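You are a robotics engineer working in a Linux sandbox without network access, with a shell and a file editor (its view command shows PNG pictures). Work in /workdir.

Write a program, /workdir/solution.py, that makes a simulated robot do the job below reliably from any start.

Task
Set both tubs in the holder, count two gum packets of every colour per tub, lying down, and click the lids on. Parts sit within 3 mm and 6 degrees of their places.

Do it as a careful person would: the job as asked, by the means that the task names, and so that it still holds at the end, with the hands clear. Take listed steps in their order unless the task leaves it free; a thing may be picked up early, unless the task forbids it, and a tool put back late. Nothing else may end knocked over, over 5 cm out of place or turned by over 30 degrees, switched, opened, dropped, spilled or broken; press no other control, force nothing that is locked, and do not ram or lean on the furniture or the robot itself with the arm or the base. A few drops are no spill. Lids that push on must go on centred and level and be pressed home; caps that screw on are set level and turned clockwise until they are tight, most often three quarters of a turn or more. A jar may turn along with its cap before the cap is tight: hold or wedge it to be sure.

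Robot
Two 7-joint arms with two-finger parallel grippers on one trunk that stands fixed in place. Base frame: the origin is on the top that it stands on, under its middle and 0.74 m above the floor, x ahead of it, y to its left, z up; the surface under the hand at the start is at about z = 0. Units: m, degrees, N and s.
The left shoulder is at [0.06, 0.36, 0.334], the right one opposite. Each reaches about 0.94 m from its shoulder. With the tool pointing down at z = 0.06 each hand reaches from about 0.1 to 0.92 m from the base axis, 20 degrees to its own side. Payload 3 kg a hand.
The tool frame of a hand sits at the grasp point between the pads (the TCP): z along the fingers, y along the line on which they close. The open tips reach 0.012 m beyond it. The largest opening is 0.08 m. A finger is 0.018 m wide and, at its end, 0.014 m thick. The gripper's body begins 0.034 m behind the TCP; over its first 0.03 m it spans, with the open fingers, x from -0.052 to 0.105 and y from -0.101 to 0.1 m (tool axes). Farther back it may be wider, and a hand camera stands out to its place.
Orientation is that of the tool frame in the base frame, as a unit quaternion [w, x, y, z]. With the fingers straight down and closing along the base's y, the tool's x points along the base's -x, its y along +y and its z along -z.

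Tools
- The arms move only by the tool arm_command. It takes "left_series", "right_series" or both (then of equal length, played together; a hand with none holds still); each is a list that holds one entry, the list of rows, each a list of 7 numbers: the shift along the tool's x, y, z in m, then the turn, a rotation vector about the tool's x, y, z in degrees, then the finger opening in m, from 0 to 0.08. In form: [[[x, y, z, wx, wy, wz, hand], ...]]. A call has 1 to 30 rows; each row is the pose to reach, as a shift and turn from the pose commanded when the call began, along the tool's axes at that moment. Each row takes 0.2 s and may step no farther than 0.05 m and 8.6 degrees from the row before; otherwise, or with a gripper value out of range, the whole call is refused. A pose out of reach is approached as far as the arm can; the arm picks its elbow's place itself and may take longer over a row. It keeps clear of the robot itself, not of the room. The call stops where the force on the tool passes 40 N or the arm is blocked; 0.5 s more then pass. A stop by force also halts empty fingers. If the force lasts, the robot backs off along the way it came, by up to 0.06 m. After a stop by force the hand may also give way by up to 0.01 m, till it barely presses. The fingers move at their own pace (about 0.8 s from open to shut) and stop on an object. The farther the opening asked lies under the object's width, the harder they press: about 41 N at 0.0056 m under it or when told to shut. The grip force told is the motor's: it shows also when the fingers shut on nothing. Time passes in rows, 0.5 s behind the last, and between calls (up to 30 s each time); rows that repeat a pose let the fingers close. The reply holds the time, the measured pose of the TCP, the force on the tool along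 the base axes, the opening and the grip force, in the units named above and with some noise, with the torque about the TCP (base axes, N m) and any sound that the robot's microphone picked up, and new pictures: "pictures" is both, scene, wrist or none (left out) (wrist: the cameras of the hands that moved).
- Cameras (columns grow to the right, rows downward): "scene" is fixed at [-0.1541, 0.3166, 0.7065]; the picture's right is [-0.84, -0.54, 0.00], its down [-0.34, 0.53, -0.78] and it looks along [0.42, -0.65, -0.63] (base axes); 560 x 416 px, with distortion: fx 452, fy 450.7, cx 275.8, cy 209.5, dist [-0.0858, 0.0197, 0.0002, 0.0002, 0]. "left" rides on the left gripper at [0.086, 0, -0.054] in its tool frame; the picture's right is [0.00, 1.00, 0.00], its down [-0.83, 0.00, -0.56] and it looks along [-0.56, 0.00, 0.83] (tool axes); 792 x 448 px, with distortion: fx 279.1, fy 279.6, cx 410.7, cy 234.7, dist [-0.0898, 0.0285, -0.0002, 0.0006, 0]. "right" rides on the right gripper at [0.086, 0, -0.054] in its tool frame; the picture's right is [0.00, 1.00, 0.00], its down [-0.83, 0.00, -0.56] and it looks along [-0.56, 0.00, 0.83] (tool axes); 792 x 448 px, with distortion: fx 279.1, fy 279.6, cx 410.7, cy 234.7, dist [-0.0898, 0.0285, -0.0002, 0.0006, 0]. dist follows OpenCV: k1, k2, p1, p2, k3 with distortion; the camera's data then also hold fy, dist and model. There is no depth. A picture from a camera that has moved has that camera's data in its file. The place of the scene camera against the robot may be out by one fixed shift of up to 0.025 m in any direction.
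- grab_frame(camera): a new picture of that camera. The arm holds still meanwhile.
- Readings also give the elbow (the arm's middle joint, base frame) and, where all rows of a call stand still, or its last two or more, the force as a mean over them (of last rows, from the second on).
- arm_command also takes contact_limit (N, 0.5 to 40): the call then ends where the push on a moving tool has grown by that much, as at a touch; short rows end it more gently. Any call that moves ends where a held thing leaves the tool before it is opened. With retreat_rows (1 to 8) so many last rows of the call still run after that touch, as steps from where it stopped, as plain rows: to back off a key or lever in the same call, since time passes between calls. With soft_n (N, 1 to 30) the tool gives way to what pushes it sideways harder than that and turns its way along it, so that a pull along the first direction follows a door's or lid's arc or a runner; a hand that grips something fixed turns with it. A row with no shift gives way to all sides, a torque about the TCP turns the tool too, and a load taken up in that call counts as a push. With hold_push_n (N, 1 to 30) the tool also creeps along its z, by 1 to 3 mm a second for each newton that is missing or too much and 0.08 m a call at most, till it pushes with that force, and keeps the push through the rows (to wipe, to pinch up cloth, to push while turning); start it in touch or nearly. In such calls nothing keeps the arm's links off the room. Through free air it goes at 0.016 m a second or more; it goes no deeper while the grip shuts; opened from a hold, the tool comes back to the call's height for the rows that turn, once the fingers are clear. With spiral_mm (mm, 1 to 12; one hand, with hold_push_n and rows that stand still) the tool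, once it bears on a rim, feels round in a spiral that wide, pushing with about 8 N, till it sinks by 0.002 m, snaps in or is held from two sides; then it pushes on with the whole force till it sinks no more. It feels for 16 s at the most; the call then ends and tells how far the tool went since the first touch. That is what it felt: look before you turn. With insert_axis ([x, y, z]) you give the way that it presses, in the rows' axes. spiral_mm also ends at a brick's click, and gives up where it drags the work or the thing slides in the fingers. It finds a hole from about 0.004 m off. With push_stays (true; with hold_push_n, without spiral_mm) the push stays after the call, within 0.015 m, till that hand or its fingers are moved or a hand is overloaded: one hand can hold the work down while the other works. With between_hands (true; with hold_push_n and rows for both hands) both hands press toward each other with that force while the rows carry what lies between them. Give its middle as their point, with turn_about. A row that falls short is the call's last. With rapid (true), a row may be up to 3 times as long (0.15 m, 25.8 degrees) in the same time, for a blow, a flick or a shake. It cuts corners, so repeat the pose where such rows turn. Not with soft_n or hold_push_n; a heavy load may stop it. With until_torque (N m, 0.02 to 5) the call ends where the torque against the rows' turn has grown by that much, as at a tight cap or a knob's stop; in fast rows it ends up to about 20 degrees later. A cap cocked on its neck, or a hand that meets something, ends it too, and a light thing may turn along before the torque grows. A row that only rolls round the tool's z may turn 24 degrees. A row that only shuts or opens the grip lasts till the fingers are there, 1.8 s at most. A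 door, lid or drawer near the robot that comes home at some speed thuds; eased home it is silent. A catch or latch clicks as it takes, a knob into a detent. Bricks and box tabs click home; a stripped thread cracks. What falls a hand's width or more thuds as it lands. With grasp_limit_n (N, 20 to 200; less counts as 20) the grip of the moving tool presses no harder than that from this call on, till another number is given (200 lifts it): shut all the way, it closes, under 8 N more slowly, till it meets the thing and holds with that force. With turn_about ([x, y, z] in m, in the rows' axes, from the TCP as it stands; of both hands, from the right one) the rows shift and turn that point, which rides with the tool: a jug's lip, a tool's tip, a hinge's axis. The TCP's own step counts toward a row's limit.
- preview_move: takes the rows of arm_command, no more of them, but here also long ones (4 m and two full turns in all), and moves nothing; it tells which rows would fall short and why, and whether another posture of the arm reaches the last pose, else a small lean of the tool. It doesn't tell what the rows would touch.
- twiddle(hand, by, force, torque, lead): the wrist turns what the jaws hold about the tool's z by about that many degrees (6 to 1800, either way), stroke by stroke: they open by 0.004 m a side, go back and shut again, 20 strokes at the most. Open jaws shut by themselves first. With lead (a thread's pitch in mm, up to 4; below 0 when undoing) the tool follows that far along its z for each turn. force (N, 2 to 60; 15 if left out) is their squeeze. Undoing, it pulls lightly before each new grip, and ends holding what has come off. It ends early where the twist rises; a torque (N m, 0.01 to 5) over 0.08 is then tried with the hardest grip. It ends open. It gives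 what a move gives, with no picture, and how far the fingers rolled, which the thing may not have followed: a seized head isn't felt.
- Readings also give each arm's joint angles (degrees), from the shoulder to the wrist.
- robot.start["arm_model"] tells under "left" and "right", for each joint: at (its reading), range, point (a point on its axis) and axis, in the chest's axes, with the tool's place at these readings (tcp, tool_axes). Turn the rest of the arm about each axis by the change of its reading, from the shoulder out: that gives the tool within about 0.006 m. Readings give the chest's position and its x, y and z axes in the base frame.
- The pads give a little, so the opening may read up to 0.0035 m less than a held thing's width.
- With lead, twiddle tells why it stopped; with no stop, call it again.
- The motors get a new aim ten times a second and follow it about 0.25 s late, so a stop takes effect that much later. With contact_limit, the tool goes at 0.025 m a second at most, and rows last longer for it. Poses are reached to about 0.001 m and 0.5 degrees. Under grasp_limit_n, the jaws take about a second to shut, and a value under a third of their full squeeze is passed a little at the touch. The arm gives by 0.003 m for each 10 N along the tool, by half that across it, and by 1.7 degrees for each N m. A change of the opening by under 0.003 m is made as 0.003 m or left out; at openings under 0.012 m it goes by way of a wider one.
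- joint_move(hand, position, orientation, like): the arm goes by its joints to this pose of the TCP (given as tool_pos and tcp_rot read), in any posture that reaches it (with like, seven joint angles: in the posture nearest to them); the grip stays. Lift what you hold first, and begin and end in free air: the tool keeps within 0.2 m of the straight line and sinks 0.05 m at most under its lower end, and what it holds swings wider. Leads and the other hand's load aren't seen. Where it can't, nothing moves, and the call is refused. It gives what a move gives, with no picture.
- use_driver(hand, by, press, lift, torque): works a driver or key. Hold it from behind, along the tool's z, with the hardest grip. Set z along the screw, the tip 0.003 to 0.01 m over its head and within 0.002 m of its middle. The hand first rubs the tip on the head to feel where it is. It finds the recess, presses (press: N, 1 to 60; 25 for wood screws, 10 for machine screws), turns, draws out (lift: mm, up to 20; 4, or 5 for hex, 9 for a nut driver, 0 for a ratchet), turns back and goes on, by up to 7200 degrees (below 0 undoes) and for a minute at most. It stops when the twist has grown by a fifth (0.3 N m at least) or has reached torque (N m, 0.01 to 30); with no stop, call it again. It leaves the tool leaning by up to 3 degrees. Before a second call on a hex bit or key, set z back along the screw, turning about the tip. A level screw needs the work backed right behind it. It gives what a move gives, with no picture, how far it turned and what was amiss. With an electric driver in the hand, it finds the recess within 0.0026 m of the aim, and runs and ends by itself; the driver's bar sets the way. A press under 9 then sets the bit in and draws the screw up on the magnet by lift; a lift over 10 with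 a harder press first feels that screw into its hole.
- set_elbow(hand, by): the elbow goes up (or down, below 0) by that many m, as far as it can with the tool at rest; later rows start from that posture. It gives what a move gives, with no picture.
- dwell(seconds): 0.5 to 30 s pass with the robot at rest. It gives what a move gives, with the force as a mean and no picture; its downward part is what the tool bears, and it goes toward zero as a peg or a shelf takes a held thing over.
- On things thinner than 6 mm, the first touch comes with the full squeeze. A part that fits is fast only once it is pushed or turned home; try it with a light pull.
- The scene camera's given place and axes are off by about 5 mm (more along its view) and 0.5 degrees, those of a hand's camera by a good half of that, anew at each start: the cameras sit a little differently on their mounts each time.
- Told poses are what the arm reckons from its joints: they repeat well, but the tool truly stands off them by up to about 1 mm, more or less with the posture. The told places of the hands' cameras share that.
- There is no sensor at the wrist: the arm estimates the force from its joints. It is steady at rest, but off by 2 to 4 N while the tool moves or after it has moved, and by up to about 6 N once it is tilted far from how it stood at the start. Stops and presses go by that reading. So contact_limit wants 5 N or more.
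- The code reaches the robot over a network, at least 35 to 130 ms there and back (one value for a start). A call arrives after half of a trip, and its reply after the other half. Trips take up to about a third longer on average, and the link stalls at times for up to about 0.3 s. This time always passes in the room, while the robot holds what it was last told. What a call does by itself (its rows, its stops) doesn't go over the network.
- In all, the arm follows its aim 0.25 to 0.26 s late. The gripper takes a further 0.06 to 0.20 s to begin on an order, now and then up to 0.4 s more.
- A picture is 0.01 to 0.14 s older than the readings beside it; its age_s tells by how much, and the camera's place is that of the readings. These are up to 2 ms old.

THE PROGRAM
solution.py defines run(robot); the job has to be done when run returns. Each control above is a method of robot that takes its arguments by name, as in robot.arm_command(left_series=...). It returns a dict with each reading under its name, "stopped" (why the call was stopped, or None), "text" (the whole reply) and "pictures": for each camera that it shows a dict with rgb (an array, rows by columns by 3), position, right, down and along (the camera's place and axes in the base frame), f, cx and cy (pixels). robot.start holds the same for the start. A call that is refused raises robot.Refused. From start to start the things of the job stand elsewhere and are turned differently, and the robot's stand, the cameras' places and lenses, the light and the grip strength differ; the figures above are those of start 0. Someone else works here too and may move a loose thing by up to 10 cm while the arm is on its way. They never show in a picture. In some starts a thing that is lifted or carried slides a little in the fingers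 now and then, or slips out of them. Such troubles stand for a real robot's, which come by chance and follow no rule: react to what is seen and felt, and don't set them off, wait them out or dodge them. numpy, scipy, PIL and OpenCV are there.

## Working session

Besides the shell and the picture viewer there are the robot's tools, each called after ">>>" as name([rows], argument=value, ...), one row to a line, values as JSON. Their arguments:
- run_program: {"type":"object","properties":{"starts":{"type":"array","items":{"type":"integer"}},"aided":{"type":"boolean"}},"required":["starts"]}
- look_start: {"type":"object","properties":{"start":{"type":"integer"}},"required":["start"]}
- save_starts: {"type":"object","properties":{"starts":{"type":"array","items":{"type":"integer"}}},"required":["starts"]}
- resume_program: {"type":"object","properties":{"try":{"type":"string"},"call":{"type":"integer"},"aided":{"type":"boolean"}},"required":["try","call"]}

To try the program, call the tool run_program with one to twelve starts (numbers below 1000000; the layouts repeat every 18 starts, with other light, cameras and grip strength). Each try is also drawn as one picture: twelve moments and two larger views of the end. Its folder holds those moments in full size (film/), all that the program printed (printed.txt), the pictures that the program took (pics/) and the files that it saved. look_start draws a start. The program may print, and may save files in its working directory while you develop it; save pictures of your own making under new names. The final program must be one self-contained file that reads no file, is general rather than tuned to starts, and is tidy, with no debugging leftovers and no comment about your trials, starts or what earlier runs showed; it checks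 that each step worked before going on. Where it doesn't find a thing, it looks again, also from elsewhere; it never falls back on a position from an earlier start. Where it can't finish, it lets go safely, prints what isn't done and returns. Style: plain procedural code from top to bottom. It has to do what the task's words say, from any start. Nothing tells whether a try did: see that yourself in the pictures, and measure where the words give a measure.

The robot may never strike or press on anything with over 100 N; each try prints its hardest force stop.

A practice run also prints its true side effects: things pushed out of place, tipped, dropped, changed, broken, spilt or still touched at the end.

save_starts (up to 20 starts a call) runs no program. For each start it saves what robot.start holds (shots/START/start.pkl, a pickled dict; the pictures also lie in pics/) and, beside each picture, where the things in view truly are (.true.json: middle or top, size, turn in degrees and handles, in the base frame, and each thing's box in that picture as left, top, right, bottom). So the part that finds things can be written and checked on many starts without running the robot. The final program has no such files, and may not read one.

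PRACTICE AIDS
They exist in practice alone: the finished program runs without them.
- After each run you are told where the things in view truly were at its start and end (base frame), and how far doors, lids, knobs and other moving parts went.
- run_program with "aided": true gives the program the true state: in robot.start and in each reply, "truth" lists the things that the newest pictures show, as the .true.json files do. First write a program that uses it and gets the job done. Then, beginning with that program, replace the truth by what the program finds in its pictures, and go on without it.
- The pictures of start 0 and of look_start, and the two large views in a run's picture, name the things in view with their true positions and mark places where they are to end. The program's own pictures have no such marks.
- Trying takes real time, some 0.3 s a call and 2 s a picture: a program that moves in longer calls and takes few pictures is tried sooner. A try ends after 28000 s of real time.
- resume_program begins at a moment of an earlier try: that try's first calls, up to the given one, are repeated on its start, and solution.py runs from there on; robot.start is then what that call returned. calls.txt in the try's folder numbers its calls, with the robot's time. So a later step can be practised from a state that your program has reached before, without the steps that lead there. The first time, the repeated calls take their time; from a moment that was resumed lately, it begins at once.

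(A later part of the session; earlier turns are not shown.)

>>> run_program(starts=[216,217,219,221,222,223,225,228,229,231,232,233], aided=true)

```text
start 216: the program ran to its end; ended at 595 s after 229 calls; force stops 4, the hardest at 117 N; side effects: none; picture: runs/024_start216/film.png
truly, at the start (base frame, m): clear gum tub middle [0.068, -0.132, 0.033], turned -137.0 degrees; thick gum packet middle [0.167, -0.552, 0.019], turned 23.0 degrees; thick gum packet middle [0.185, -0.594, 0.019], turned 23.0 degrees; thick gum packet middle [0.313, -0.121, 0.019], turned -1.0 degrees; thick gum packet middle [0.392, -0.03, 0.019], turned -1.0 degrees; thick gum packet middle [0.391, -0.076, 0.019], turned -1.0 degrees; thick gum packet middle [0.391, -0.122, 0.019], turned -1.0 degrees; thick gum packet middle [0.315, 0.017, 0.019], turned -1.0 degrees; thick gum packet middle [0.314, -0.029, 0.019], turned -1.0 degrees; clear gum tub middle [0.418, -0.436, 0.033], turned 5.0 degrees; thick gum packet middle [0.222, -0.679, 0.019], turned 23.0 degrees; thick gum packet middle [0.294, -0.648, 0.019], turned 23.0 degrees; thick gum packet middle [0.239, -0.521, 0.019], turned 23.0 degrees; thick gum packet middle [0.257, -0.563, 0.019], turned 23.0 degrees; thick gum packet middle [0.204, -0.637, 0.019], turned 23.0 degrees; thick gum packet middle [0.275, -0.606, 0.019], turned 23.0 degrees
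truly, at the end (base frame, m): clear gum tub middle [0.068, -0.132, 0.033], turned -137.0 degrees; thick gum packet middle [0.313, -0.121, 0.019], turned -1.0 degrees; thick gum packet middle [0.392, -0.03, 0.019], turned -1.0 degrees; thick gum packet middle [0.391, -0.076, 0.019], turned -1.0 degrees; thick gum packet middle [0.391, -0.122, 0.019], turned -1.0 degrees; thick gum packet middle [0.315, 0.017, 0.019], turned -1.0 degrees; thick gum packet middle [0.314, -0.029, 0.019], turned -1.0 degrees; clear gum tub middle [0.32, -0.278, 0.041], turned 90.0 degrees; thick gum packet middle [0.222, -0.679, 0.019], turned 23.0 degrees; thick gum packet middle [0.294, -0.648, 0.019], turned 23.0 degrees; thick gum packet middle [0.204, -0.637, 0.019], turned 23.0 degrees; thick gum packet middle [0.275, -0.606, 0.019], turned 23.0 degrees; thick gum packet middle [0.313, -0.075, 0.019], turned -1.0 degrees; thick gum packet middle [0.393, 0.016, 0.019], turned -1.0 degrees; red tub lid middle [0.571, -0.037, 0.008], turned -141.0 degrees; red tub lid middle [0.476, -0.67, 0.008], turned -122.0 degrees
Not done: a tub is not in the holder; nothing is packed
calls 229 pics 75 real 664s cpu 130s setbacks 9 ['121 a tub is not where it was', '210 a tub is lost', '225 no tub can be reached', '225 no tub can be reached']

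start 217: the program ran to its end; ended at 1070 s after 576 calls; force stops 0; side effects: none; picture: runs/024_start217/film.png
truly, at the start (base frame, m): clear gum tub middle [0.426, 0.146, 0.033], turned -165.0 degrees; thick gum packet middle [0.256, -0.291, 0.019], turned 36.0 degrees; thick gum packet middle [0.283, -0.328, 0.019], turned 36.0 degrees; thick gum packet middle [0.226, 0.19, 0.019], turned 2.0 degrees; thick gum packet middle [0.3, 0.285, 0.019], turned 2.0 degrees; thick gum packet middle [0.302, 0.239, 0.019], turned 2.0 degrees; thick gum packet middle [0.304, 0.193, 0.019], turned 2.0 degrees; thick gum packet middle [0.221, 0.328, 0.019], turned 2.0 degrees; thick gum packet middle [0.222, 0.282, 0.019], turned 2.0 degrees; clear gum tub middle [0.495, -0.058, 0.033], turned -81.0 degrees; thick gum packet middle [0.338, -0.402, 0.019], turned 36.0 degrees; thick gum packet middle [0.401, -0.356, 0.019], turned 36.0 degrees; thick gum packet middle [0.319, -0.245, 0.019], turned 36.0 degrees; thick gum packet middle [0.346, -0.282, 0.019], turned 36.0 degrees; thick gum packet middle [0.311, -0.365, 0.019], turned 36.0 degrees; thick gum packet middle [0.373, -0.319, 0.019], turned 36.0 degrees
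truly, at the end (base frame, m): clear gum tub middle [0.32, -0.083, 0.041], turned 90.0 degrees; thick gum packet middle [0.322, 0.045, 0.023], turned 0.0 degrees; thick gum packet middle [0.32, -0.076, 0.023], turned 0.0 degrees; clear gum tub middle [0.32, 0.022, 0.041], turned -90.0 degrees; thick gum packet middle [0.321, 0.053, 0.023], turned 180.0 degrees; thick gum packet middle [0.32, -0.068, 0.023], turned 0.0 degrees; thick gum packet middle [0.321, -0.087, 0.023], turned 0.0 degrees; red tub lid middle [0.32, 0.022, 0.076], turned 90.0 degrees; red tub lid middle [0.32, -0.083, 0.076], turned 90.0 degrees; lollipop middle [0.289, 0.672, 0.053], turned -16.0 degrees; black tree stand middle [0.325, 0.81, 0.077], turned -90.0 degrees; lollipop middle [0.29, 0.618, 0.053], turned 21.0 degrees
Both tubs are filled and closed.
calls 576 pics 119 real 1173s cpu 103s setbacks 1 ['496 a lid is not where it was']

start 219: the program ran to its end; ended at 1053 s after 591 calls; force stops 0; side effects: none; picture: runs/024_start219/film.png
truly, at the start (base frame, m): clear gum tub middle [0.062, 0.151, 0.033], turned -113.0 degrees; thick gum packet middle [0.396, -0.075, 0.019], turned 2.0 degrees; thick gum packet middle [0.398, -0.121, 0.019], turned 2.0 degrees; thick gum packet middle [0.308, 0.259, 0.019], turned -2.0 degrees; thick gum packet middle [0.388, 0.349, 0.019], turned -2.0 degrees; thick gum packet middle [0.387, 0.303, 0.019], turned -2.0 degrees; thick gum packet middle [0.386, 0.257, 0.019], turned -2.0 degrees; thick gum packet middle [0.312, 0.397, 0.019], turned -2.0 degrees; thick gum packet middle [0.31, 0.351, 0.019], turned -2.0 degrees; clear gum tub middle [0.204, -0.35, 0.033], turned -12.0 degrees; thick gum packet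 middle [0.401, -0.213, 0.019], turned 2.0 degrees; thick gum packet middle [0.479, -0.21, 0.019], turned 2.0 degrees; thick gum packet middle [0.474, -0.072, 0.019], turned 2.0 degrees; thick gum packet middle [0.476, -0.118, 0.019], turned 2.0 degrees; thick gum packet middle [0.399, -0.167, 0.019], turned 2.0 degrees; thick gum packet middle [0.477, -0.164, 0.019], turned 2.0 degrees
truly, at the end (base frame, m): clear gum tub middle [0.321, 0.121, 0.041], turned 90.0 degrees; clear gum tub middle [0.321, 0.017, 0.041], turned 90.0 degrees; thick gum packet middle [0.32, 0.041, 0.023], turned 0.0 degrees; thick gum packet middle [0.321, 0.049, 0.023], turned -180.0 degrees; red tub lid middle [0.321, 0.121, 0.076], turned 90.0 degrees; red tub lid middle [0.321, 0.017, 0.076], turned 90.0 degrees; lollipop middle [0.29, 0.772, 0.053], turned -16.0 degrees; lollipop middle [0.291, 0.718, 0.053], turned 21.0 degrees; lollipop middle [0.291, 0.664, 0.053], turned 21.0 degrees; black tree stand middle [0.325, 0.91, 0.077], turned -90.0 degrees; lollipop middle [0.289, 0.612, 0.053], turned 58.0 degrees; wooden lollipop rack middle [0.29, 0.665, 0.016], turned -90.0 degrees
Both tubs are filled and closed.
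calls 591 pics 115 real 1096s cpu 65s setbacks 0 []

start 221: the program ran to its end; ended at 1009 s after 560 calls; force stops 0; side effects: none; picture: runs/024_start221/film.png
truly, at the start (base frame, m): clear gum tub middle [0.362, 0.022, 0.033], turned -7.0 degrees; thick gum packet middle [0.208, -0.215, 0.019], turned -10.0 degrees; thick gum packet middle [0.2, -0.261, 0.019], turned -10.0 degrees; thick gum packet middle [0.254, 0.156, 0.019], turned 1.0 degrees; thick gum packet middle [0.331, 0.249, 0.019], turned 1.0 degrees; thick gum packet middle [0.331, 0.203, 0.019], turned 1.0 degrees; thick gum packet middle [0.332, 0.157, 0.019], turned 1.0 degrees; thick gum packet middle [0.252, 0.294, 0.019], turned 1.0 degrees; thick gum packet middle [0.253, 0.248, 0.019], turned 1.0 degrees; clear gum tub middle [0.473, -0.271, 0.033], turned -84.0 degrees; thick gum packet middle [0.184, -0.351, 0.019], turned -10.0 degrees; thick gum packet middle [0.261, -0.365, 0.019], turned -10.0 degrees; thick gum packet middle [0.285, -0.229, 0.019], turned -10.0 degrees; thick gum packet middle [0.277, -0.274, 0.019], turned -10.0 degrees; thick gum packet middle [0.192, -0.306, 0.019], turned -10.0 degrees; thick gum packet middle [0.269, -0.319, 0.019], turned -10.0 degrees
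truly, at the end (base frame, m): clear gum tub middle [0.271, 0.022, 0.041], turned 90.0 degrees; thick gum packet middle [0.272, -0.058, 0.023], turned 0.0 degrees; thick gum packet middle [0.27, 0.054, 0.023], turned 0.0 degrees; thick gum packet middle [0.27, 0.028, 0.023], turned -180.0 degrees; thick gum packet middle [0.273, -0.074, 0.023], turned -179.0 degrees; thick gum packet middle [0.271, -0.086, 0.023], turned 0.0 degrees; thick gum packet middle [0.271, -0.096, 0.023], turned 0.0 degrees; thick gum packet middle [0.271, -0.002, 0.023], turned 0.0 degrees; thick gum packet middle [0.272, -0.104, 0.023], turned 180.0 degrees; clear gum tub middle [0.271, -0.081, 0.041], turned -90.0 degrees; thick gum packet middle [0.272, 0.046, 0.023], turned 180.0 degrees; thick gum packet middle [0.271, -0.05, 0.023], turned 0.0 degrees; thick gum packet middle [0.272, 0.037, 0.023], turned -180.0 degrees; thick gum packet middle [0.27, -0.066, 0.023], turned 0.0 degrees; thick gum packet middle [0.271, 0.018, 0.023], turned -180.0 degrees; thick gum packet middle [0.271, 0.006, 0.023], turned -180.0 degrees
Both tubs are filled and closed.
calls 560 pics 114 real 1131s cpu 97s setbacks 1 ['506 a lid is not where it was']

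start 222: the program ran to its end; ended at 1070 s after 587 calls; force stops 0; side effects: none; picture: runs/024_start222/film.png
truly, at the start (base frame, m): clear gum tub middle [0.441, -0.207, 0.033], turned -133.0 degrees; thick gum packet middle [0.162, -0.574, 0.019], turned 37.0 degrees; thick gum packet middle [0.189, -0.611, 0.019], turned 37.0 degrees; thick gum packet middle [0.252, -0.161, 0.019], turned -25.0 degrees; thick gum packet middle [0.233, -0.202, 0.019], turned -25.0 degrees; thick gum packet middle [0.213, -0.244, 0.019], turned -25.0 degrees; thick gum packet middle [0.201, -0.086, 0.019], turned -25.0 degrees; thick gum packet middle [0.182, -0.127, 0.019], turned -25.0 degrees; clear gum tub middle [0.417, -0.377, 0.033], turned -3.0 degrees; thick gum packet middle [0.244, -0.685, 0.019], turned 37.0 degrees; thick gum packet middle [0.307, -0.638, 0.019], turned 37.0 degrees; thick gum packet middle [0.224, -0.528, 0.019], turned 37.0 degrees; thick gum packet middle [0.252, -0.565, 0.019], turned 37.0 degrees; thick gum packet middle [0.217, -0.648, 0.019], turned 37.0 degrees; thick gum packet middle [0.279, -0.602, 0.019], turned 37.0 degrees; thick gum packet middle [0.162, -0.169, 0.019], turned -25.0 degrees
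truly, at the end (base frame, m): clear gum tub middle [0.321, -0.278, 0.041], turned -90.0 degrees; thick gum packet middle [0.32, -0.368, 0.023], turned -179.0 degrees; thick gum packet middle [0.319, -0.398, 0.023], turned -179.0 degrees; thick gum packet middle [0.32, -0.389, 0.023], turned -180.0 degrees; thick gum packet middle [0.321, -0.301, 0.023], turned -180.0 degrees; clear gum tub middle [0.321, -0.382, 0.041], turned -90.0 degrees; thick gum packet middle [0.321, -0.36, 0.023], turned 1.0 degrees; thick gum packet middle [0.32, -0.351, 0.023], turned 1.0 degrees; thick gum packet middle [0.322, -0.376, 0.023], turned 1.0 degrees; thick gum packet middle [0.319, -0.414, 0.023], turned -179.0 degrees; red tub lid middle [0.321, -0.278, 0.076], turned -90.0 degrees; wooden gum rack middle [0.23, -0.633, 0.007], turned -52.0 degrees
Both tubs are filled and closed.
calls 587 pics 106 real 1184s cpu 76s setbacks 1 ['65 a tub has been moved']

start 223: the program ran to its end; ended at 920 s after 534 calls; force stops 0; side effects: none; picture: runs/024_start223/film.png
truly, at the start (base frame, m): clear gum tub middle [0.408, -0.415, 0.033], turned 99.0 degrees; thick gum packet middle [0.231, -0.575, 0.019], turned -26.0 degrees; thick gum packet middle [0.211, -0.616, 0.019], turned -26.0 degrees; thick gum packet middle [0.263, -0.259, 0.019], turned 24.0 degrees; thick gum packet middle [0.298, -0.143, 0.019], turned 24.0 degrees; thick gum packet middle [0.316, -0.185, 0.019], turned 24.0 degrees; thick gum packet middle [0.335, -0.227, 0.019], turned 24.0 degrees; thick gum packet middle [0.208, -0.132, 0.019], turned 24.0 degrees; thick gum packet middle [0.226, -0.174, 0.019], turned 24.0 degrees; clear gum tub middle [0.45, -0.664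, 0.033], turned -17.0 degrees; thick gum packet middle [0.171, -0.699, 0.019], turned -26.0 degrees; thick gum packet middle [0.241, -0.733, 0.019], turned -26.0 degrees; thick gum packet middle [0.302, -0.609, 0.019], turned -26.0 degrees; thick gum packet middle [0.281, -0.65, 0.019], turned -26.0 degrees; thick gum packet middle [0.191, -0.657, 0.019], turned -26.0 degrees; thick gum packet middle [0.261, -0.692, 0.019], turned -26.0 degrees
truly, at the end (base frame, m): clear gum tub middle [0.321, -0.378, 0.041], turned 90.0 degrees; thick gum packet middle [0.321, -0.503, 0.016], turned 0.0 degrees; thick gum packet middle [0.319, -0.511, 0.031], turned 0.0 degrees; clear gum tub middle [0.321, -0.482, 0.041], turned -90.0 degrees; thick gum packet middle [0.321, -0.355, 0.023], turned 0.0 degrees; thick gum packet middle [0.32, -0.347, 0.023], turned 0.0 degrees; thick gum packet middle [0.321, -0.492, 0.028], turned 0.0 degrees; thick gum packet middle [0.321, -0.476, 0.03], turned -1.0 degrees; thick gum packet middle [0.319, -0.503, 0.031], turned 0.0 degrees; red tub lid middle [0.321, -0.378, 0.076], turned 90.0 degrees; red tub lid middle [0.321, -0.482, 0.077], turned -90.0 degrees; wooden gum rack middle [0.237, -0.652, 0.007], turned -117.0 degrees
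Both tubs are filled and closed.
calls 534 pics 97 real 980s cpu 50s setbacks 0 []

start 225: the program ran to its end; ended at 982 s after 572 calls; force stops 0; side effects: none; picture: runs/024_start225/film.png
truly, at the start (base frame, m): clear gum tub middle [0.466, -0.131, 0.033], turned 139.0 degrees; thick gum packet middle [0.291, -0.319, 0.019], turned 0.0 degrees; thick gum packet middle [0.291, -0.365, 0.019], turned 0.0 degrees; thick gum packet middle [0.224, 0.108, 0.019], turned -9.0 degrees; thick gum packet middle [0.315, 0.187, 0.019], turned -9.0 degrees; thick gum packet middle [0.308, 0.141, 0.019], turned -9.0 degrees; thick gum packet middle [0.301, 0.096, 0.019], turned -9.0 degrees; thick gum packet middle [0.245, 0.244, 0.019], turned -9.0 degrees; thick gum packet middle [0.238, 0.198, 0.019], turned -9.0 degrees; clear gum tub middle [0.188, -0.539, 0.033], turned 164.0 degrees; thick gum packet middle [0.291, -0.457, 0.019], turned 0.0 degrees; thick gum packet middle [0.369, -0.457, 0.019], turned 0.0 degrees; thick gum packet middle [0.369, -0.319, 0.019], turned 0.0 degrees; thick gum packet middle [0.369, -0.365, 0.019], turned 0.0 degrees; thick gum packet middle [0.291, -0.411, 0.019], turned 0.0 degrees; thick gum packet middle [0.369, -0.411, 0.019], turned 0.0 degrees
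truly, at the end (base frame, m): clear gum tub middle [0.321, -0.079, 0.041], turned 90.0 degrees; thick gum packet middle [0.319, -0.152, 0.023], turned 0.0 degrees; clear gum tub middle [0.32, -0.183, 0.041], turned -90.0 degrees; thick gum packet middle [0.32, -0.16, 0.023], turned 0.0 degrees; red tub lid middle [0.321, -0.079, 0.076], turned -90.0 degrees; red tub lid middle [0.32, -0.183, 0.076], turned -90.0 degrees
Both tubs are filled and closed.
calls 572 pics 102 real 1074s cpu 48s setbacks 0 []

start 228: the program ran to its end; ended at 877 s after 522 calls; force stops 0; side effects: none; picture: runs/024_start228/film.png
truly, at the start (base frame, m): clear gum tub middle [0.45, -0.022, 0.033], turned -76.0 degrees; thick gum packet middle [0.19, -0.291, 0.019], turned -1.0 degrees; thick gum packet middle [0.189, -0.337, 0.019], turned -1.0 degrees; thick gum packet middle [0.235, 0.061, 0.019], turned 27.0 degrees; thick gum packet middle [0.262, 0.178, 0.019], turned 27.0 degrees; thick gum packet middle [0.283, 0.137, 0.019], turned 27.0 degrees; thick gum packet middle [0.304, 0.097, 0.019], turned 27.0 degrees; thick gum packet middle [0.171, 0.183, 0.019], turned 27.0 degrees; thick gum packet middle [0.192, 0.142, 0.019], turned 27.0 degrees; clear gum tub middle [0.469, -0.159, 0.033], turned 72.0 degrees; thick gum packet middle [0.187, -0.429, 0.019], turned -1.0 degrees; thick gum packet middle [0.265, -0.43, 0.019], turned -1.0 degrees; thick gum packet middle [0.268, -0.292, 0.019], turned -1.0 degrees; thick gum packet middle [0.267, -0.338, 0.019], turned -1.0 degrees; thick gum packet middle [0.188, -0.383, 0.019], turned -1.0 degrees; thick gum packet middle [0.266, -0.384, 0.019], turned -1.0 degrees
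truly, at the end (base frame, m): clear gum tub middle [0.32, -0.028, 0.041], turned -90.0 degrees; thick gum packet middle [0.322, -0.109, 0.023], turned 0.0 degrees; thick gum packet middle [0.32, 0.004, 0.023], turned 0.0 degrees; thick gum packet middle [0.322, -0.125, 0.023], turned -180.0 degrees; thick gum packet middle [0.321, -0.147, 0.023], turned 0.0 degrees; thick gum packet middle [0.321, -0.155, 0.023], turned -180.0 degrees; clear gum tub middle [0.321, -0.131, 0.041], turned 90.0 degrees; thick gum packet middle [0.32, -0.005, 0.023], turned 0.0 degrees; thick gum packet middle [0.322, -0.1, 0.023], turned 0.0 degrees; thick gum packet middle [0.32, -0.136, 0.023], turned 0.0 degrees; thick gum packet middle [0.321, -0.163, 0.023], turned 0.0 degrees; red tub lid middle [0.32, -0.028, 0.076], turned 90.0 degrees; red tub lid middle [0.321, -0.131, 0.076], turned 90.0 degrees
Both tubs are filled and closed.
calls 522 pics 102 real 955s cpu 47s setbacks 0 []

start 229: the program ran to its end; ended at 1055 s after 558 calls; force stops 0; side effects: none; picture: runs/024_start229/film.png
truly, at the start (base frame, m): clear gum tub middle [0.397, -0.191, 0.033], turned 92.0 degrees; thick gum packet middle [0.205, -0.413, 0.019], turned -20.0 degrees; thick gum packet middle [0.189, -0.456, 0.019], turned -20.0 degrees; thick gum packet middle [0.275, -0.022, 0.019], turned 37.0 degrees; thick gum packet middle [0.281, 0.099, 0.019], turned 37.0 degrees; thick gum packet middle [0.309, 0.062, 0.019], turned 37.0 degrees; thick gum packet middle [0.337, 0.026, 0.019], turned 37.0 degrees; thick gum packet middle [0.192, 0.088, 0.019], turned 37.0 degrees; thick gum packet middle [0.22, 0.051, 0.019], turned 37.0 degrees; clear gum tub middle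 [0.155, -0.193, 0.033], turned -91.0 degrees; thick gum packet middle [0.158, -0.543, 0.019], turned -20.0 degrees; thick gum packet middle [0.232, -0.569, 0.019], turned -20.0 degrees; thick gum packet middle [0.278, -0.439, 0.019], turned -20.0 degrees; thick gum packet middle [0.263, -0.483, 0.019], turned -20.0 degrees; thick gum packet middle [0.174, -0.499, 0.019], turned -20.0 degrees; thick gum packet middle [0.247, -0.526, 0.019], turned -20.0 degrees
truly, at the end (base frame, m): clear gum tub middle [0.321, -0.177, 0.041], turned -90.0 degrees; thick gum packet middle [0.321, -0.154, 0.023], turned 0.0 degrees; thick gum packet middle [0.322, -0.259, 0.023], turned 0.0 degrees; thick gum packet middle [0.32, -0.182, 0.023], turned 1.0 degrees; clear gum tub middle [0.321, -0.282, 0.041], turned 90.0 degrees; thick gum packet middle [0.321, -0.251, 0.023], turned 0.0 degrees; thick gum packet middle [0.322, -0.146, 0.023], turned 1.0 degrees; thick gum packet middle [0.322, -0.267, 0.023], turned 0.0 degrees; red tub lid middle [0.321, -0.282, 0.076], turned -90.0 degrees; red tub lid middle [0.321, -0.177, 0.076], turned 90.0 degrees
Both tubs are filled and closed.
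calls 558 pics 115 real 1265s cpu 171s setbacks 2 ['314 the right hand was held up', '320 the right hand was held up']

start 231: the program ran to its end; ended at 979 s after 569 calls; force stops 0; side effects: none; picture: runs/024_start231/film.png
truly, at the start (base frame, m): clear gum tub middle [0.363, -0.13, 0.033], turned 8.0 degrees; thick gum packet middle [0.264, -0.286, 0.019], turned -32.0 degrees; thick gum packet middle [0.24, -0.325, 0.019], turned -32.0 degrees; thick gum packet middle [0.154, 0.117, 0.019], turned 13.0 degrees; thick gum packet middle [0.209, 0.224, 0.019], turned 13.0 degrees; thick gum packet middle [0.22, 0.179, 0.019], turned 13.0 degrees; thick gum packet middle [0.23, 0.134, 0.019], turned 13.0 degrees; thick gum packet middle [0.123, 0.251, 0.019], turned 13.0 degrees; thick gum packet middle [0.133, 0.206, 0.019], turned 13.0 degrees; clear gum tub middle [0.13, -0.123, 0.033], turned 1.0 degrees; thick gum packet middle [0.191, -0.404, 0.019], turned -32.0 degrees; thick gum packet middle [0.258, -0.444, 0.019], turned -32.0 degrees; thick gum packet middle [0.33, -0.327, 0.019], turned -32.0 degrees; thick gum packet middle [0.306, -0.366, 0.019], turned -32.0 degrees; thick gum packet middle [0.215, -0.364, 0.019], turned -32.0 degrees; thick gum packet middle [0.282, -0.405, 0.019], turned -32.0 degrees
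truly, at the end (base frame, m): clear gum tub middle [0.271, -0.029, 0.041], turned 90.0 degrees; thick gum packet middle [0.27, -0.147, 0.023], turned 0.0 degrees; clear gum tub middle [0.27, -0.132, 0.041], turned 90.0 degrees; thick gum packet middle [0.272, -0.005, 0.023], turned 0.0 degrees; thick gum packet middle [0.273, 0.003, 0.023], turned -180.0 degrees; thick gum packet middle [0.272, -0.125, 0.023], turned 0.0 degrees; thick gum packet middle [0.272, -0.136, 0.023], turned 0.0 degrees; thick gum packet middle [0.272, -0.163, 0.023], turned 0.0 degrees; thick gum packet middle [0.27, -0.155, 0.023], turned 0.0 degrees; red tub lid middle [0.271, -0.029, 0.076], turned -90.0 degrees; red tub lid middle [0.27, -0.132, 0.076], turned 90.0 degrees; black tree stand middle [0.275, 0.76, 0.077], turned -90.0 degrees; lollipop middle [0.239, 0.622, 0.053], turned -16.0 degrees; lollipop middle [0.24, 0.568, 0.053], turned 21.0 degrees
Both tubs are filled and closed.
calls 569 pics 108 real 1056s cpu 65s setbacks 0 []

start 232: the program ran to its end; ended at 376 s after 131 calls; force stops 0; side effects: none; picture: runs/024_start232/film.png
truly, at the start (base frame, m): clear gum tub middle [0.335, 0.05, 0.033], turned -150.0 degrees; thick gum packet middle [0.202, -0.238, 0.019], turned 8.0 degrees; thick gum packet middle [0.208, -0.284, 0.019], turned 8.0 degrees; thick gum packet middle [0.103, 0.114, 0.019], turned -3.0 degrees; thick gum packet middle [0.185, 0.202, 0.019], turned -3.0 degrees; thick gum packet middle [0.183, 0.156, 0.019], turned -3.0 degrees; thick gum packet middle [0.181, 0.11, 0.019], turned -3.0 degrees; thick gum packet middle [0.11, 0.252, 0.019], turned -3.0 degrees; thick gum packet middle [0.108, 0.206,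 0.019], turned -3.0 degrees; clear gum tub middle [0.347, -0.133, 0.033], turned -131.0 degrees; thick gum packet middle [0.22, -0.375, 0.019], turned 8.0 degrees; thick gum packet middle [0.297, -0.365, 0.019], turned 8.0 degrees; thick gum packet middle [0.279, -0.228, 0.019], turned 8.0 degrees; thick gum packet middle [0.285, -0.274, 0.019], turned 8.0 degrees; thick gum packet middle [0.214, -0.329, 0.019], turned 8.0 degrees; thick gum packet middle [0.291, -0.319, 0.019], turned 8.0 degrees
truly, at the end (base frame, m): clear gum tub middle [0.22, -0.028, 0.041], turned 90.0 degrees; thick gum packet middle [0.202, -0.238, 0.019], turned 8.0 degrees; thick gum packet middle [0.208, -0.284, 0.019], turned 8.0 degrees; thick gum packet middle [0.103, 0.114, 0.019], turned -3.0 degrees; thick gum packet middle [0.185, 0.202, 0.019], turned -3.0 degrees; thick gum packet middle [0.183, 0.156, 0.019], turned -3.0 degrees; thick gum packet middle [0.181, 0.11, 0.019], turned -3.0 degrees; thick gum packet middle [0.11, 0.252, 0.019], turned -3.0 degrees; thick gum packet middle [0.108, 0.206, 0.019], turned -3.0 degrees; clear gum tub middle [0.388, -0.198, 0.033], turned -128.0 degrees; thick gum packet middle [0.22, -0.375, 0.019], turned 8.0 degrees; thick gum packet middle [0.297, -0.365, 0.019], turned 8.0 degrees; thick gum packet middle [0.279, -0.228, 0.019], turned 8.0 degrees; thick gum packet middle [0.285, -0.274, 0.019], turned 8.0 degrees; thick gum packet middle [0.214, -0.329, 0.019], turned 8.0 degrees; thick gum packet middle [0.291, -0.319, 0.019], turned 8.0 degrees
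Not done: a tub is not in the holder; nothing is packed
calls 131 pics 44 real 767s cpu 349s setbacks 8 ['72 a tub is not where it was', '117 a tub is not where it was', '128 no tub can be reached', '128 no tub can be reached']

start 233: the program ran to its end; ended at 948 s after 514 calls; force stops 0; side effects: none; picture: runs/024_start233/film.png
truly, at the start (base frame, m): clear gum tub middle [0.22, 0.063, 0.033], turned -141.0 degrees; thick gum packet middle [0.271, -0.216, 0.019], turned 8.0 degrees; thick gum packet middle [0.277, -0.262, 0.019], turned 8.0 degrees; thick gum packet middle [0.251, 0.214, 0.019], turned -11.0 degrees; thick gum packet middle [0.346, 0.289, 0.019], turned -11.0 degrees; thick gum packet middle [0.337, 0.244, 0.019], turned -11.0 degrees; thick gum packet middle [0.328, 0.199, 0.019], turned -11.0 degrees; thick gum packet middle [0.278, 0.35, 0.019], turned -11.0 degrees; thick gum packet middle [0.269, 0.305, 0.019], turned -11.0 degrees; clear gum tub middle [0.42, 0.092, 0.033], turned -95.0 degrees; thick gum packet middle [0.29, -0.353, 0.019], turned 8.0 degrees; thick gum packet middle [0.367, -0.343, 0.019], turned 8.0 degrees; thick gum packet middle [0.349, -0.206, 0.019], turned 8.0 degrees; thick gum packet middle [0.355, -0.251, 0.019], turned 8.0 degrees; thick gum packet middle [0.284, -0.307, 0.019], turned 8.0 degrees; thick gum packet middle [0.361, -0.297, 0.019], turned 8.0 degrees
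truly, at the end (base frame, m): clear gum tub middle [0.32, -0.082, 0.041], turned -90.0 degrees; thick gum packet middle [0.32, -0.05, 0.023], turned 180.0 degrees; thick gum packet middle [0.319, 0.029, 0.023], turned -180.0 degrees; thick gum packet middle [0.32, 0.017, 0.023], turned -180.0 degrees; thick gum packet middle [0.321, 0.007, 0.023], turned 180.0 degrees; clear gum tub middle [0.321, 0.023, 0.041], turned -90.0 degrees; thick gum packet middle [0.321, -0.058, 0.023], turned 180.0 degrees; thick gum packet middle [0.321, 0.038, 0.023], turned 180.0 degrees; thick gum packet middle [0.321, -0.009, 0.023], turned 0.0 degrees; thick gum packet middle [0.32, -0.001, 0.023], turned 0.0 degrees; red tub lid middle [0.32, -0.082, 0.076], turned 90.0 degrees; red tub lid middle [0.321, 0.023, 0.076], turned -90.0 degrees; lollipop middle [0.29, 0.618, 0.053], turned 21.0 degrees
Both tubs are filled and closed.
calls 514 pics 103 real 995s cpu 49s setbacks 0 []
```

```bash
cd /workdir; dev/lg 024_start216 52 135 200 | grep -v "^   \(card\|rack\|holder\|green\|orange\|purple\|white\)" | grep -v "hop<travel.*like-off [0-9]* *$" | cut -c1-220; grep -n "STOP" runs/024_start216/log.txt | cut -c1-260
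```

```text
52 t119 hop<travel joint l [0.4336, 0.586, 0.319] F [-3.2, -0.5, -0.3] op 0.0799 [-60, -9, 25, 128, 11, 78, 10] like-off 2  {'stops so far': '2, the hardest at 117 N'}
53 t122 hop<travel joint l [-0.0224, 0.8785, 0.2411] F [-0.9, -0.8, 0.1] op 0.0799 [-149, 4, 49, 130, 3, 47, -10] like-off 1  {'stops so far': '2, the hardest at 117 N'}
54 t126 hop<travel joint r [0.4438, -0.5817, 0.3214] F [0.4, -0.7, 0.8] op 0.0799 [-61, -9, 26, 127, 12, 77, 10] like-off 1  {'stops so far': '2, the hardest at 117 N'}
55 t129 hop<travel joint r [0.2995, -0.1197, 0.4401] F [1.7, 1.5, 0.6] op 0.0799 [20, -22, 11, 124, 21, 108, 30] like-off 0  {'stops so far': '2, the hardest at 117 N'}
56 t130 snap<survey r [0.2999, -0.1198, 0.44] F [1.6, 1.5, 0.5] op 0.0799 [20, -22, 11, 124, 21, 108, 30]   {'stops so far': '2, the hardest at 117 N'}
57 t132 hop<travel joint r [0.3008, -0.3993, 0.4401] F [1.0, 0.9, -0.7] op 0.0799 [-5, -33, -1, 133, -4, 115, -6] like-off 0  {'stops so far': '2, the hardest at 117 N'}
58 t134 snap<survey r [0.3003, -0.4002, 0.4401] F [1.1, 1.6, 0.7] op 0.0799 [-5, -33, -1, 133, -4, 115, -6]   {'stops so far': '2, the hardest at 117 N'}
59 t136 hop<travel joint r [0.3003, -0.6794, 0.44] F [-1.2, 1.0, 1.0] op 0.0799 [-29, -13, -10, 117, -24, 104, -39] like-off 1  {'stops so far': '2, the hardest at 117 N'}
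60 t138 snap<survey r [0.2996, -0.6802, 0.44] F [0.0, 1.4, 0.3] op 0.0799 [-29, -13, -10, 117, -24, 104, -39]   {'stops so far': '2, the hardest at 117 N'}
61 t149 hop<travel joint r [0.3959, -0.4373, 0.2] F [-1.6, -3.2, -0.9] op 0.0799 [-11, -23, -2, 164, -1, 38, -12] like-off 0  {'stops so far': '2, the hardest at 117 N'}
62 t150 snap<views_from r [0.396, -0.4374, 0.2001] F [-1.5, -3.2, -0.8] op 0.0799 [-11, -23, -2, 164, -1, 38, -12]   {'stops so far': '2, the hardest at 117 N'}
     refit tub True [0.72] (0.4188 -0.4362 0.0000 y5.0) moved 3.0 err[0.8 -0.2 0.0 mm -0.0 deg tilt 0] 0.0s
63 t155 hop<travel joint r [-0.0226, -0.8785, 0.2405] F [0.0, 0.3, -1.5] op 0.0799 [-142, 4, 42, 130, 4, 47, -11] like-off 8  {'stops so far': '2, the hardest at 117 N'}
64 t157 hop<travel joint l [0.3759, 0.7698, 0.2304] F [-2.9, -0.6, 1.2] op 0.0799 [-99, 4, 46, 132, 1, 45, -30] like-off 2  {'stops so far': '2, the hardest at 117 N'}
65 t160 hop<travel joint l [0.567, 0.4123, 0.2199] F [-2.1, -2.1, -0.1] op 0.0799 [-58, 4, 51, 134, -1, 44, -50] like-off 4  {'stops so far': '2, the hardest at 117 N'}
66 t162 hop<travel joint l [0.439, 0.0325, 0.2093] F [-2.2, -1.2, -0.6] op 0.0799 [-10, 4, 50, 136, -2, 42, -70] like-off 4  {'stops so far': '2, the hardest at 117 N'}
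67 t164 hop<travel joint l [0.0808, -0.1324, 0.1998] F [-4.9, -1.6, 1.5] op 0.0799 [38, 3, 50, 138, -4, 40, -90] like-off 4  {'stops so far': '2, the hardest at 117 N'}
68 t166 snap<views_from l [0.0812, -0.1338, 0.1996] F [-5.8, -1.3, 2.0] op 0.0799 [38, 4, 50, 137, -4, 40, -89]   {'stops so far': '2, the hardest at 117 N'}
     refit tub False [0.34, 0.36, 0.2, 0.11, 0.1, 0.17, 0.13, 0.21, 0.1, 0.1, 0.08, 0.34] (0.0614 -0.1334 0.0000 y42.0) moved 0.0 err[-6.6 -1.4 0.0 mm -1.0 deg tilt 0] 0.4s
69 joint_move REFUSED left [ 0.061 -0.113  0.2  ] [99.0, -1.0, -10.0, 141.0, -0.0, 39.0, 0.0]
70 t170 hop<travel joint l [0.1309, -0.1131, 0.2499] F [-3.2, -0.6, 0.1] op 0.0799 [74, -5, 8, 138, 1, 48, -9] like-off 3  {'stops so far': '2, the hardest at 117 N'}
71 joint_move REFUSED left [ 0.061 -0.113  0.2  ] [99.0, -1.0, -10.0, 141.0, -0.0, 39.0, 0.0]
72 t171 hop<travel joint l [0.0596, -0.1, 0.3327] F [-2.3, -0.4, -0.2] op 0.0799 [88, -15, 2, 135, 0, 60, -5] like-off 2  {'stops so far': '2, the hardest at 117 N'}
73 joint_move REFUSED left [ 0.061 -0.113  0.2  ] [99.0, -1.0, -10.0, 141.0, -0.0, 39.0, 0.0]
74 t174 hop<travel joint l [0.4385, 0.0699, 0.4173] F [-1.5, -1.0, -1.7] op 0.0799 [37, -15, 1, 122, 0, 72, 18] like-off 0  {'stops so far': '2, the hardest at 117 N'}
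75 t176 hop<travel joint l [0.5192, 0.4836, 0.502] F [-1.4, -1.1, -1.0] op 0.0799 [-12, -15, -3, 110, -1, 85, 40] like-off 3  {'stops so far': '2, the hardest at 117 N'}
76 t178 hop<travel joint l [0.4459, 0.8752, 0.3852] F [-1.9, 0.4, -2.5] op 0.0799 [-48, 16, -7, 89, 6, 76, 62] like-off 1  {'stops so far': '2, the hardest at 117 N'}
77 t179 hop<travel joint l [0.312, 1.0103, 0.3149] F [-4.7, -6.4, 3.1] op 0.0799 [-62, 28, -10, 82, 8, 70, 70] like-off 19 STOP stopped (left hand): the force on the tool passed its limit at 97 N (the
78 t181 hop<travel joint l [0.2943, 1.0218, 0.3083] F [-3.8, -2.2, 1.3] op 0.0799 [-64, 29, -9, 82, 8, 69, 56] like-off 156 STOP stopped (left hand): the force on the tool passed its limit at 40 N (th
79 t184 hop<travel joint l [-0.0223, 0.8783, 0.2411] F [-2.9, -0.1, 0.3] op 0.0799 [-148, 4, 48, 130, 4, 47, -10] like-off 2  {'stops so far': '4, the hardest at 117 N'}
80 t188 hop<travel joint r [0.5118, -0.9373, 0.1998] F [-0.2, -1.0, -1.6] op 0.0799 [-48, 41, -5, 78, 4, 61, -54] like-off 0  {'stops so far': '4, the hardest at 117 N'}
81 t189 snap<views_from r [0.5114, -0.9375, 0.1999] F [-0.2, -1.0, -1.6] op 0.0799 [-48, 41, -5, 78, 4, 61, -54]   {'stops so far': '4, the hardest at 117 N'}
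     refit tub True [0.25, 0.33, 0.1, 0.55, 0.27, 0.09, 0.25, 0.27, 0.07, 0.1, 0.22, 0.29, 0.09, 0.54] (0.3913 -0.9477 0.0000 y179.8) moved 140.4 err[-26.7 -511.7 0.0 mm -5.2 deg tilt 0] 0.4s
82 t192 hop<travel joint r [0.5815, -0.5864, 0.2887] F [1.2, -0.1, 0.5] op 0.0799 [-25, 6, 1, 118, 3, 57, -115] like-off 1  {'stops so far': '4, the hardest at 117 N'}
83 t194 hop<travel joint r [0.4188, -0.3292, 0.2703] F [0.0, -0.4, -0.9] op 0.0799 [2, -29, 3, 157, 2, 52, -177] like-off 1  {'stops so far': '4, the hardest at 117 N'}
84 t196 hop<travel joint r [0.419, -0.3296, 0.1998] F [-1.3, 1.3, -1.7] op 0.0799 [2, -20, 3, 162, 2, 38, -176] like-off 2  {'stops so far': '4, the hardest at 117 N'}
85 t197 snap<views_from r [0.4189, -0.3296, 0.2001] F [0.0, 1.3, -1.0] op 0.0799 [2, -20, 3, 162, 1, 38, -176]   {'stops so far': '4, the hardest at 117 N'}
     refit holder True [0.98] (0.3209 -0.3292 0.0000 y89.8) moved 2.0  0.0s
86 t198 hop<travel joint r [0.3915, -0.2585, 0.1998] F [-0.7, -0.7, -0.9] op 0.0799 [37, -24, -23, 164, -14, 39, -198] like-off 1  {'stops so far': '4, the hardest at 117 N'}
87 t200 snap<views_from r [0.3916, -0.2586, 0.1998] F [-0.7, -0.7, -0.9] op 0.0799 [37, -24, -23, 164, -14, 40, -198]   {'stops so far': '4, the hardest at 117 N'}
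88 t201 hop<travel joint r [0.4213, -0.3294, 0.2002] F [-0.7, 0.8, 0.7] op 0.0799 [2, -19, 3, 161, 2, 38, -176] like-off 2  {'stops so far': '4, the hardest at 117 N'}
89 t202 snap<views_from r [0.4213, -0.3293, 0.2002] F [-0.7, 0.8, 0.7] op 0.0799 [2, -19, 3, 161, 2, 38, -176]   {'stops so far': '4, the hardest at 117 N'}
90 t204 hop<travel joint r [0.3916, -0.4005, 0.1996] F [-0.9, 0.9, -2.1] op 0.0799 [-6, -25, -1, 166, 0, 39, -142] like-off 1  {'stops so far': '4, the hardest at 117 N'}
91 t205 snap<views_from r [0.3918, -0.4002, 0.1996] F [-0.8, 1.0, -2.1] op 0.0799 [-6, -25, -1, 166, 0, 39, -142]   {'stops so far': '4, the hardest at 117 N'}
92 t207 hop<travel joint r [0.3209, -0.5194, 0.1999] F [-1.2, 0.8, -2.2] op 0.0799 [11, -43, -51, 168, -43, 52, -91] like-off 1  {'stops so far': '4, the hardest at 117 N'}
93 t208 snap<views_from r [0.321, -0.5194, 0.1999] F [-1.3, 0.7, -2.2] op 0.0799 [11, -43, -51, 168, -43, 52, -91]   {'stops so far': '4, the hardest at 117 N'}
94 t214 hop<travel joint r [0.321, -0.1395, 0.1998] F [1.5, -0.6, -0.6] op 0.0799 [2, -30, 43, 164, 30, 43, 109] like-off 1  {'stops so far': '4, the hardest at 117 N'}
95 t215 snap<views_from r [0.321, -0.1396, 0.1999] F [1.4, -0.6, -0.6] op 0.0799 [2, -30, 43, 164, 30, 43, 109]   {'stops so far': '4, the hardest at 117 N'}
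== tune right [-1.4759  1.1155  3.3284  0.0016 -0.0093 -0.1285] -> [-1.4276  0.6206  3.388  -0.2643  0.0826 -0.1318] (0.3201 -0.3297 0.0000 y90.1) 0.9s
96 t218 hop<travel joint r [0.4429, -0.5588, 0.219] F [-1.4, 0.9, 0.2] op 0.0799 [-71, -12, 43, 147, 15, 45, 50] like-off 3  {'stops so far': '4, the hardest at 117 N'}
97 t222 hop<travel joint r [-0.0225, -0.879, 0.241] F [-0.2, 0.9, -0.7] op 0.0799 [-146, 4, 46, 130, 3, 47, -10] like-off 4  {'stops so far': '4, the hardest at 117 N'}
98 t225 hop<travel joint l [0.4902, 0.655, 0.3605] F [-3.3, 0.0, -1.0] op 0.0799 [-62, -6, 27, 120, 2, 66, -104] like-off 3  {'stops so far': '4, the hardest at 117 N'}
99 t228 hop<travel joint l [0.4715, 0.1219, 0.502] F [-1.2, -1.3, 1.8] op 0.0799 [30, -15, 0, 110, 0, 85, -198] like-off 0  {'stops so far': '4, the hardest at 117 N'}
100 t231 hop<travel joint l [0.3199, -0.3498, 0.1996] F [-3.7, -0.3, -0.6] op 0.0799 [64, 47, 10, 69, -7, 66, -197] like-off 4  {'stops so far': '4, the hardest at 117 N'}
101 t232 snap<views_from l [0.32, -0.3496, 0.2] F [-3.5, -0.5, -0.2] op 0.0799 [64, 46, 10, 69, -7, 65, -197]   {'stops so far': '4, the hardest at 117 N'}
102 t235 hop<travel joint l [0.3396, -0.3299, 0.2004] F [-4.3, -0.4, 0.6] op 0.0799 [60, 44, 12, 73, -9, 64, -108] like-off 1  {'stops so far': '4, the hardest at 117 N'}
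103 t236 snap<views_from l [0.3395, -0.33, 0.2003] F [-4.4, -0.6, 0.3] op 0.0799 [60, 44, 12, 73, -9, 64, -108]   {'stops so far': '4, the hardest at 117 N'}
104 t239 hop<travel joint l [0.3204, -0.3096, 0.2001] F [-2.4, -1.1, -0.2] op 0.0799 [62, 38, 9, 83, -6, 59, -18] like-off 0  {'stops so far': '4, the hardest at 117 N'}
105 t240 snap<views_from l [0.3204, -0.3096, 0.2] F [-2.4, -1.1, -0.3] op 0.0799 [62, 38, 9, 83, -6, 59, -18]   {'stops so far': '4, the hardest at 117 N'}
106 t242 hop<travel joint l [0.3056, -0.3155, 0.2002] F [-1.5, 0.3, -0.8] op 0.0799 [60, 38, 13, 83, -10, 59, 30] like-off 0  {'stops so far': '4, the hardest at 117 N'}
107 t243 snap<views_from l [0.3056, -0.3155, 0.2002] F [-1.5, 0.3, -0.8] op 0.0799 [60, 38, 13, 83, -10, 59, 30]   {'stops so far': '4, the hardest at 117 N'}
108 t245 hop<travel joint l [0.2995, -0.3295, 0.2001] F [-1.6, -0.2, 0.0] op 0.0799 [63, 41, 10, 79, -8, 61, 75] like-off 1  {'stops so far': '4, the hardest at 117 N'}
109 t246 snap<views_from l [0.2996, -0.3295, 0.2001] F [-1.5, -0.2, -0.1] op 0.0799 [63, 41, 10, 79, -8, 61, 75]   {'stops so far': '4, the hardest at 117 N'}
== tune left [ 4.686   1.8104  1.6501 -0.0034  0.0069  0.0618] -> [ 3.5075  0.8064  1.9482 -0.4523  0.5359 -0.0682] (0.3202 -0.3294 0.0000 y90.1) 1.0s
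110 t250 hop<travel joint l [0.6442, 0.0944, 0.4562] F [-0.2, -1.5, -2.0] op 0.0799 [-25, 10, 48, 96, 12, 66, 41] like-off 3  {'stops so far': '4, the hardest at 117 N'}
111 t253 hop<travel joint l [0.6025, 0.5174, 0.3542] F [-3.3, -0.3, -1.4] op 0.0799 [-117, -18, 92, 113, 29, 69, 10] like-off 1  {'stops so far': '4, the hardest at 117 N'}
112 t255 hop<travel joint l [0.3396, 0.8302, 0.338] F [-3.4, -1.3, 1.1] op 0.0799 [-129, -6, 67, 121, 15, 58, 0] like-off 4  {'stops so far': '4, the hardest at 117 N'}
113 t256 hop<travel joint l [-0.0235, 0.8784, 0.2412] F [-2.5, -0.2, -0.2] op 0.0799 [-149, 4, 49, 130, 3, 47, -10] like-off 1  {'stops so far': '4, the hardest at 117 N'}
114 t262 hop<travel joint r [0.2485, -0.6005, 0.2003] F [-2.7, -2.1, -0.9] op 0.0799 [-6, -47, -55, 168, -47, 55, -198] like-off 0  {'stops so far': '4, the hardest at 117 N'}
115 t263 snap<views_from r [0.2484, -0.6006, 0.2004] F [-2.8, -2.1, -0.9] op 0.0799 [-6, -47, -55, 168, -47, 55, -198]   {'stops so far': '4, the hardest at 117 N'}
     refit rack True [0.62, 0.63, 0.34, 0.23, 0.61] (0.2323 -0.5998 0.0000 y113.2) moved 3.6  0.2s
116 t265 hop<travel joint r [0.4289, -0.422, 0.2533] F [-0.5, -1.2, -0.1] op 0.0799 [10, -27, -18, 158, -22, 46, -168] like-off 1  {'stops so far': '4, the hardest at 117 N'}
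117 t267 hop<travel joint r [0.3696, -0.0529, 0.1997] F [-1.6, -1.4, 0.0] op 0.0799 [27, -7, 18, 148, 3, 38, -138] like-off 1  {'stops so far': '4, the hardest at 117 N'}
118 t268 snap<views_from r [0.37, -0.0533, 0.1999] F [-1.6, -1.4, 0.0] op 0.0799 [27, -7, 18, 148, 4, 38, -138]   {'stops so far': '4, the hardest at 117 N'}
     refit rack True [0.75] (0.3536 -0.0518 0.0000 y89.2) moved 4.0  0.0s
   lid (0.4739 -0.6694 0.0000 y58.2) 0.87
   lid (0.5680 -0.0382 0.0000 y38.7) 0.8
   tub (0.4188 -0.4362 0.0000 y5.0) 0.64
   tub (0.3913 -0.9477 0.0000 y179.8) 0.28
===== seat_tub
== come_down ('tub', '(0.3913 -0.9477 0.0000 y179.8)', ('right', (0.08, 0, 20, 0, 0, 0.0), 0), (5.8), 'None')
119 t275 hop<travel joint r [0.5002, -0.6128, 0.1933] F [-0.7, 1.1, 0.5] op 0.0799 [-26, 5, -4, 135, 0, 40, -96] like-off 4  {'stops so far': '4, the hardest at 117 N'}
120 t277 hop<travel joint r [0.3909, -0.9472, 0.1395] F [1.1, -0.1, -1.1] op 0.0799 [-42, 42, -18, 86, -5, 64, -54] like-off 1  {'stops so far': '4, the hardest at 117 N'}
121 t279 snap<come_down r [0.3912, -0.9477, 0.1399] F [0.1, -0.1, -1.6] op 0.0799 [-42, 42, -18, 86, -5, 64, -54]   {'stops so far': '4, the hardest at 117 N'}
     refit tub False [0.19, 0.32, 0.18, 0.28, 0.23, 0.41, 0.38, 0.08, 0.07, 0.09, 0.11, 0.3, 0.21, 0.32, 0.4] (0.3913 -0.9477 0.0000 y179.8) moved 0.0 err[-26.7 -511.7 0.0 mm -5.2 deg tilt 0] 0.4s
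!!!!! Setback: a tub is not where it was
122 t280 rise<keep_trying r [0.391, -0.9476, 0.1502] F [-0.7, 0.6, -1.0] op 0.0799 [-42, 42, -18, 86, -5, 65, -54]   {'stops so far': '4, the hardest at 117 N'}
===== find_again
123 t282 hop<travel joint r [0.371, -0.9477, 0.1998] F [0.4, -0.1, -1.7] op 0.0799 [-53, 29, -11, 99, 6, 53, -66] like-off 0  {'stops so far': '4, the hardest at 117 N'}
124 t282 snap<views_from r [0.371, -0.9476, 0.1998] F [0.8, -0.6, -1.1] op 0.0799 [-53, 29, -11, 99, 6, 53, -66]   {'stops so far': '4, the hardest at 117 N'}
125 t287 hop<travel joint r [0.4113, -0.9475, 0.2001] F [-1.2, -0.8, -2.2] op 0.0799 [-31, 37, -34, 93, 23, 58, 107] like-off 1  {'stops so far': '4, the hardest at 117 N'}
126 t288 snap<views_from r [0.4112, -0.9477, 0.2002] F [-1.2, -0.8, -2.3] op 0.0799 [-31, 37, -34, 93, 23, 58, 107]   {'stops so far': '4, the hardest at 117 N'}
127 t291 hop<travel joint r [0.3909, -0.9277, 0.2] F [-0.6, -0.3, -1.1] op 0.0799 [-50, 27, -11, 101, 6, 52, 26] like-off 2  {'stops so far': '4, the hardest at 117 N'}
128 t292 snap<views_from r [0.3909, -0.9277, 0.2] F [-0.6, -0.3, -1.1] op 0.0799 [-50, 27, -11, 101, 6, 52, 26]   {'stops so far': '4, the hardest at 117 N'}
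129 t297 hop<travel joint r [0.3914, -0.9675, 0.1998] F [-0.9, 0.1, -0.4] op 0.0799 [-54, 33, -10, 91, 6, 56, -155] like-off 3  {'stops so far': '4, the hardest at 117 N'}
130 t298 snap<views_from r [0.3914, -0.9675, 0.1999] F [-0.9, 0.1, -0.4] op 0.0799 [-54, 33, -10, 91, 6, 56, -155]   {'stops so far': '4, the hardest at 117 N'}
131 t302 hop<travel joint r [0.3774, -0.9339, 0.1999] F [-1.3, -0.4, -0.2] op 0.0799 [-48, 27, -14, 102, 8, 52, -21] like-off 1  {'stops so far': '4, the hardest at 117 N'}
132 t304 snap<views_from r [0.3773, -0.9339, 0.1998] F [-1.3, -0.3, -0.2] op 0.0799 [-48, 27, -14, 102, 8, 52, -22]   {'stops so far': '4, the hardest at 117 N'}
== made out None 20s
133 t327 hop<travel joint r [-0.0219, -0.8785, 0.2414] F [0.8, -1.9, 0.4] op 0.0799 [-147, 4, 47, 130, 3, 47, -10] like-off 3  {'stops so far': '4, the hardest at 117 N'}
134 t331 hop<travel joint l [0.36, 0.6794, 0.44] F [-2.6, 2.8, -1.3] op 0.0799 [-38, -12, -2, 114, -14, 95, -39] like-off 1  {'stops so far': '4, the hardest at 117 N'}
135 t332 snap<survey l [0.36, 0.6796, 0.4398] F [-2.6, 2.9, -1.3] op 0.0799 [-38, -12, -2, 114, -14, 95, -39]   {'stops so far': '4, the hardest at 117 N'}
48:44 t104 hop<travel joint l [-0.0232, 1.0139, 0.2392] F [-1.2, -8.3, -0.6] op 0.0799 [-114, 26, 16, 99, 8, 57, 38] like-off 46 STOP stopped (left hand): the force on the tool passed its limit at 117 N (the readings are from after the stop); t {'stops so far'
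49:45 t106 hop<travel joint l [-0.0238, 1.0186, 0.2379] F [-2.0, -3.7, -0.7] op 0.0799 [-114, 27, 16, 97, 8, 58, 32] like-off 131 STOP stopped (left hand): the force on the tool passed its limit at 40 N (the readings are from after the stop); th {'stops so far
83:77 t179 hop<travel joint l [0.312, 1.0103, 0.3149] F [-4.7, -6.4, 3.1] op 0.0799 [-62, 28, -10, 82, 8, 70, 70] like-off 19 STOP stopped (left hand): the force on the tool passed its limit at 97 N (the readings are from after the stop); th {'stops so far': '
84:78 t181 hop<travel joint l [0.2943, 1.0218, 0.3083] F [-3.8, -2.2, 1.3] op 0.0799 [-64, 29, -9, 82, 8, 69, 56] like-off 156 STOP stopped (left hand): the force on the tool passed its limit at 40 N (the readings are from after the stop); th {'stops so far': 
281:222 t583 lower<seat_tub arm_c r [0.3201, -0.2673, 0.0604] F [-0.6, 0.1, 2.1] op 0.0572 [9, 2, 11, 168, -50, 26, -21]  STOP stopped in row 17 (right hand): the force on the tool changed by as much as was asked; the commanded pose now  {'stops so far': '4, t
```

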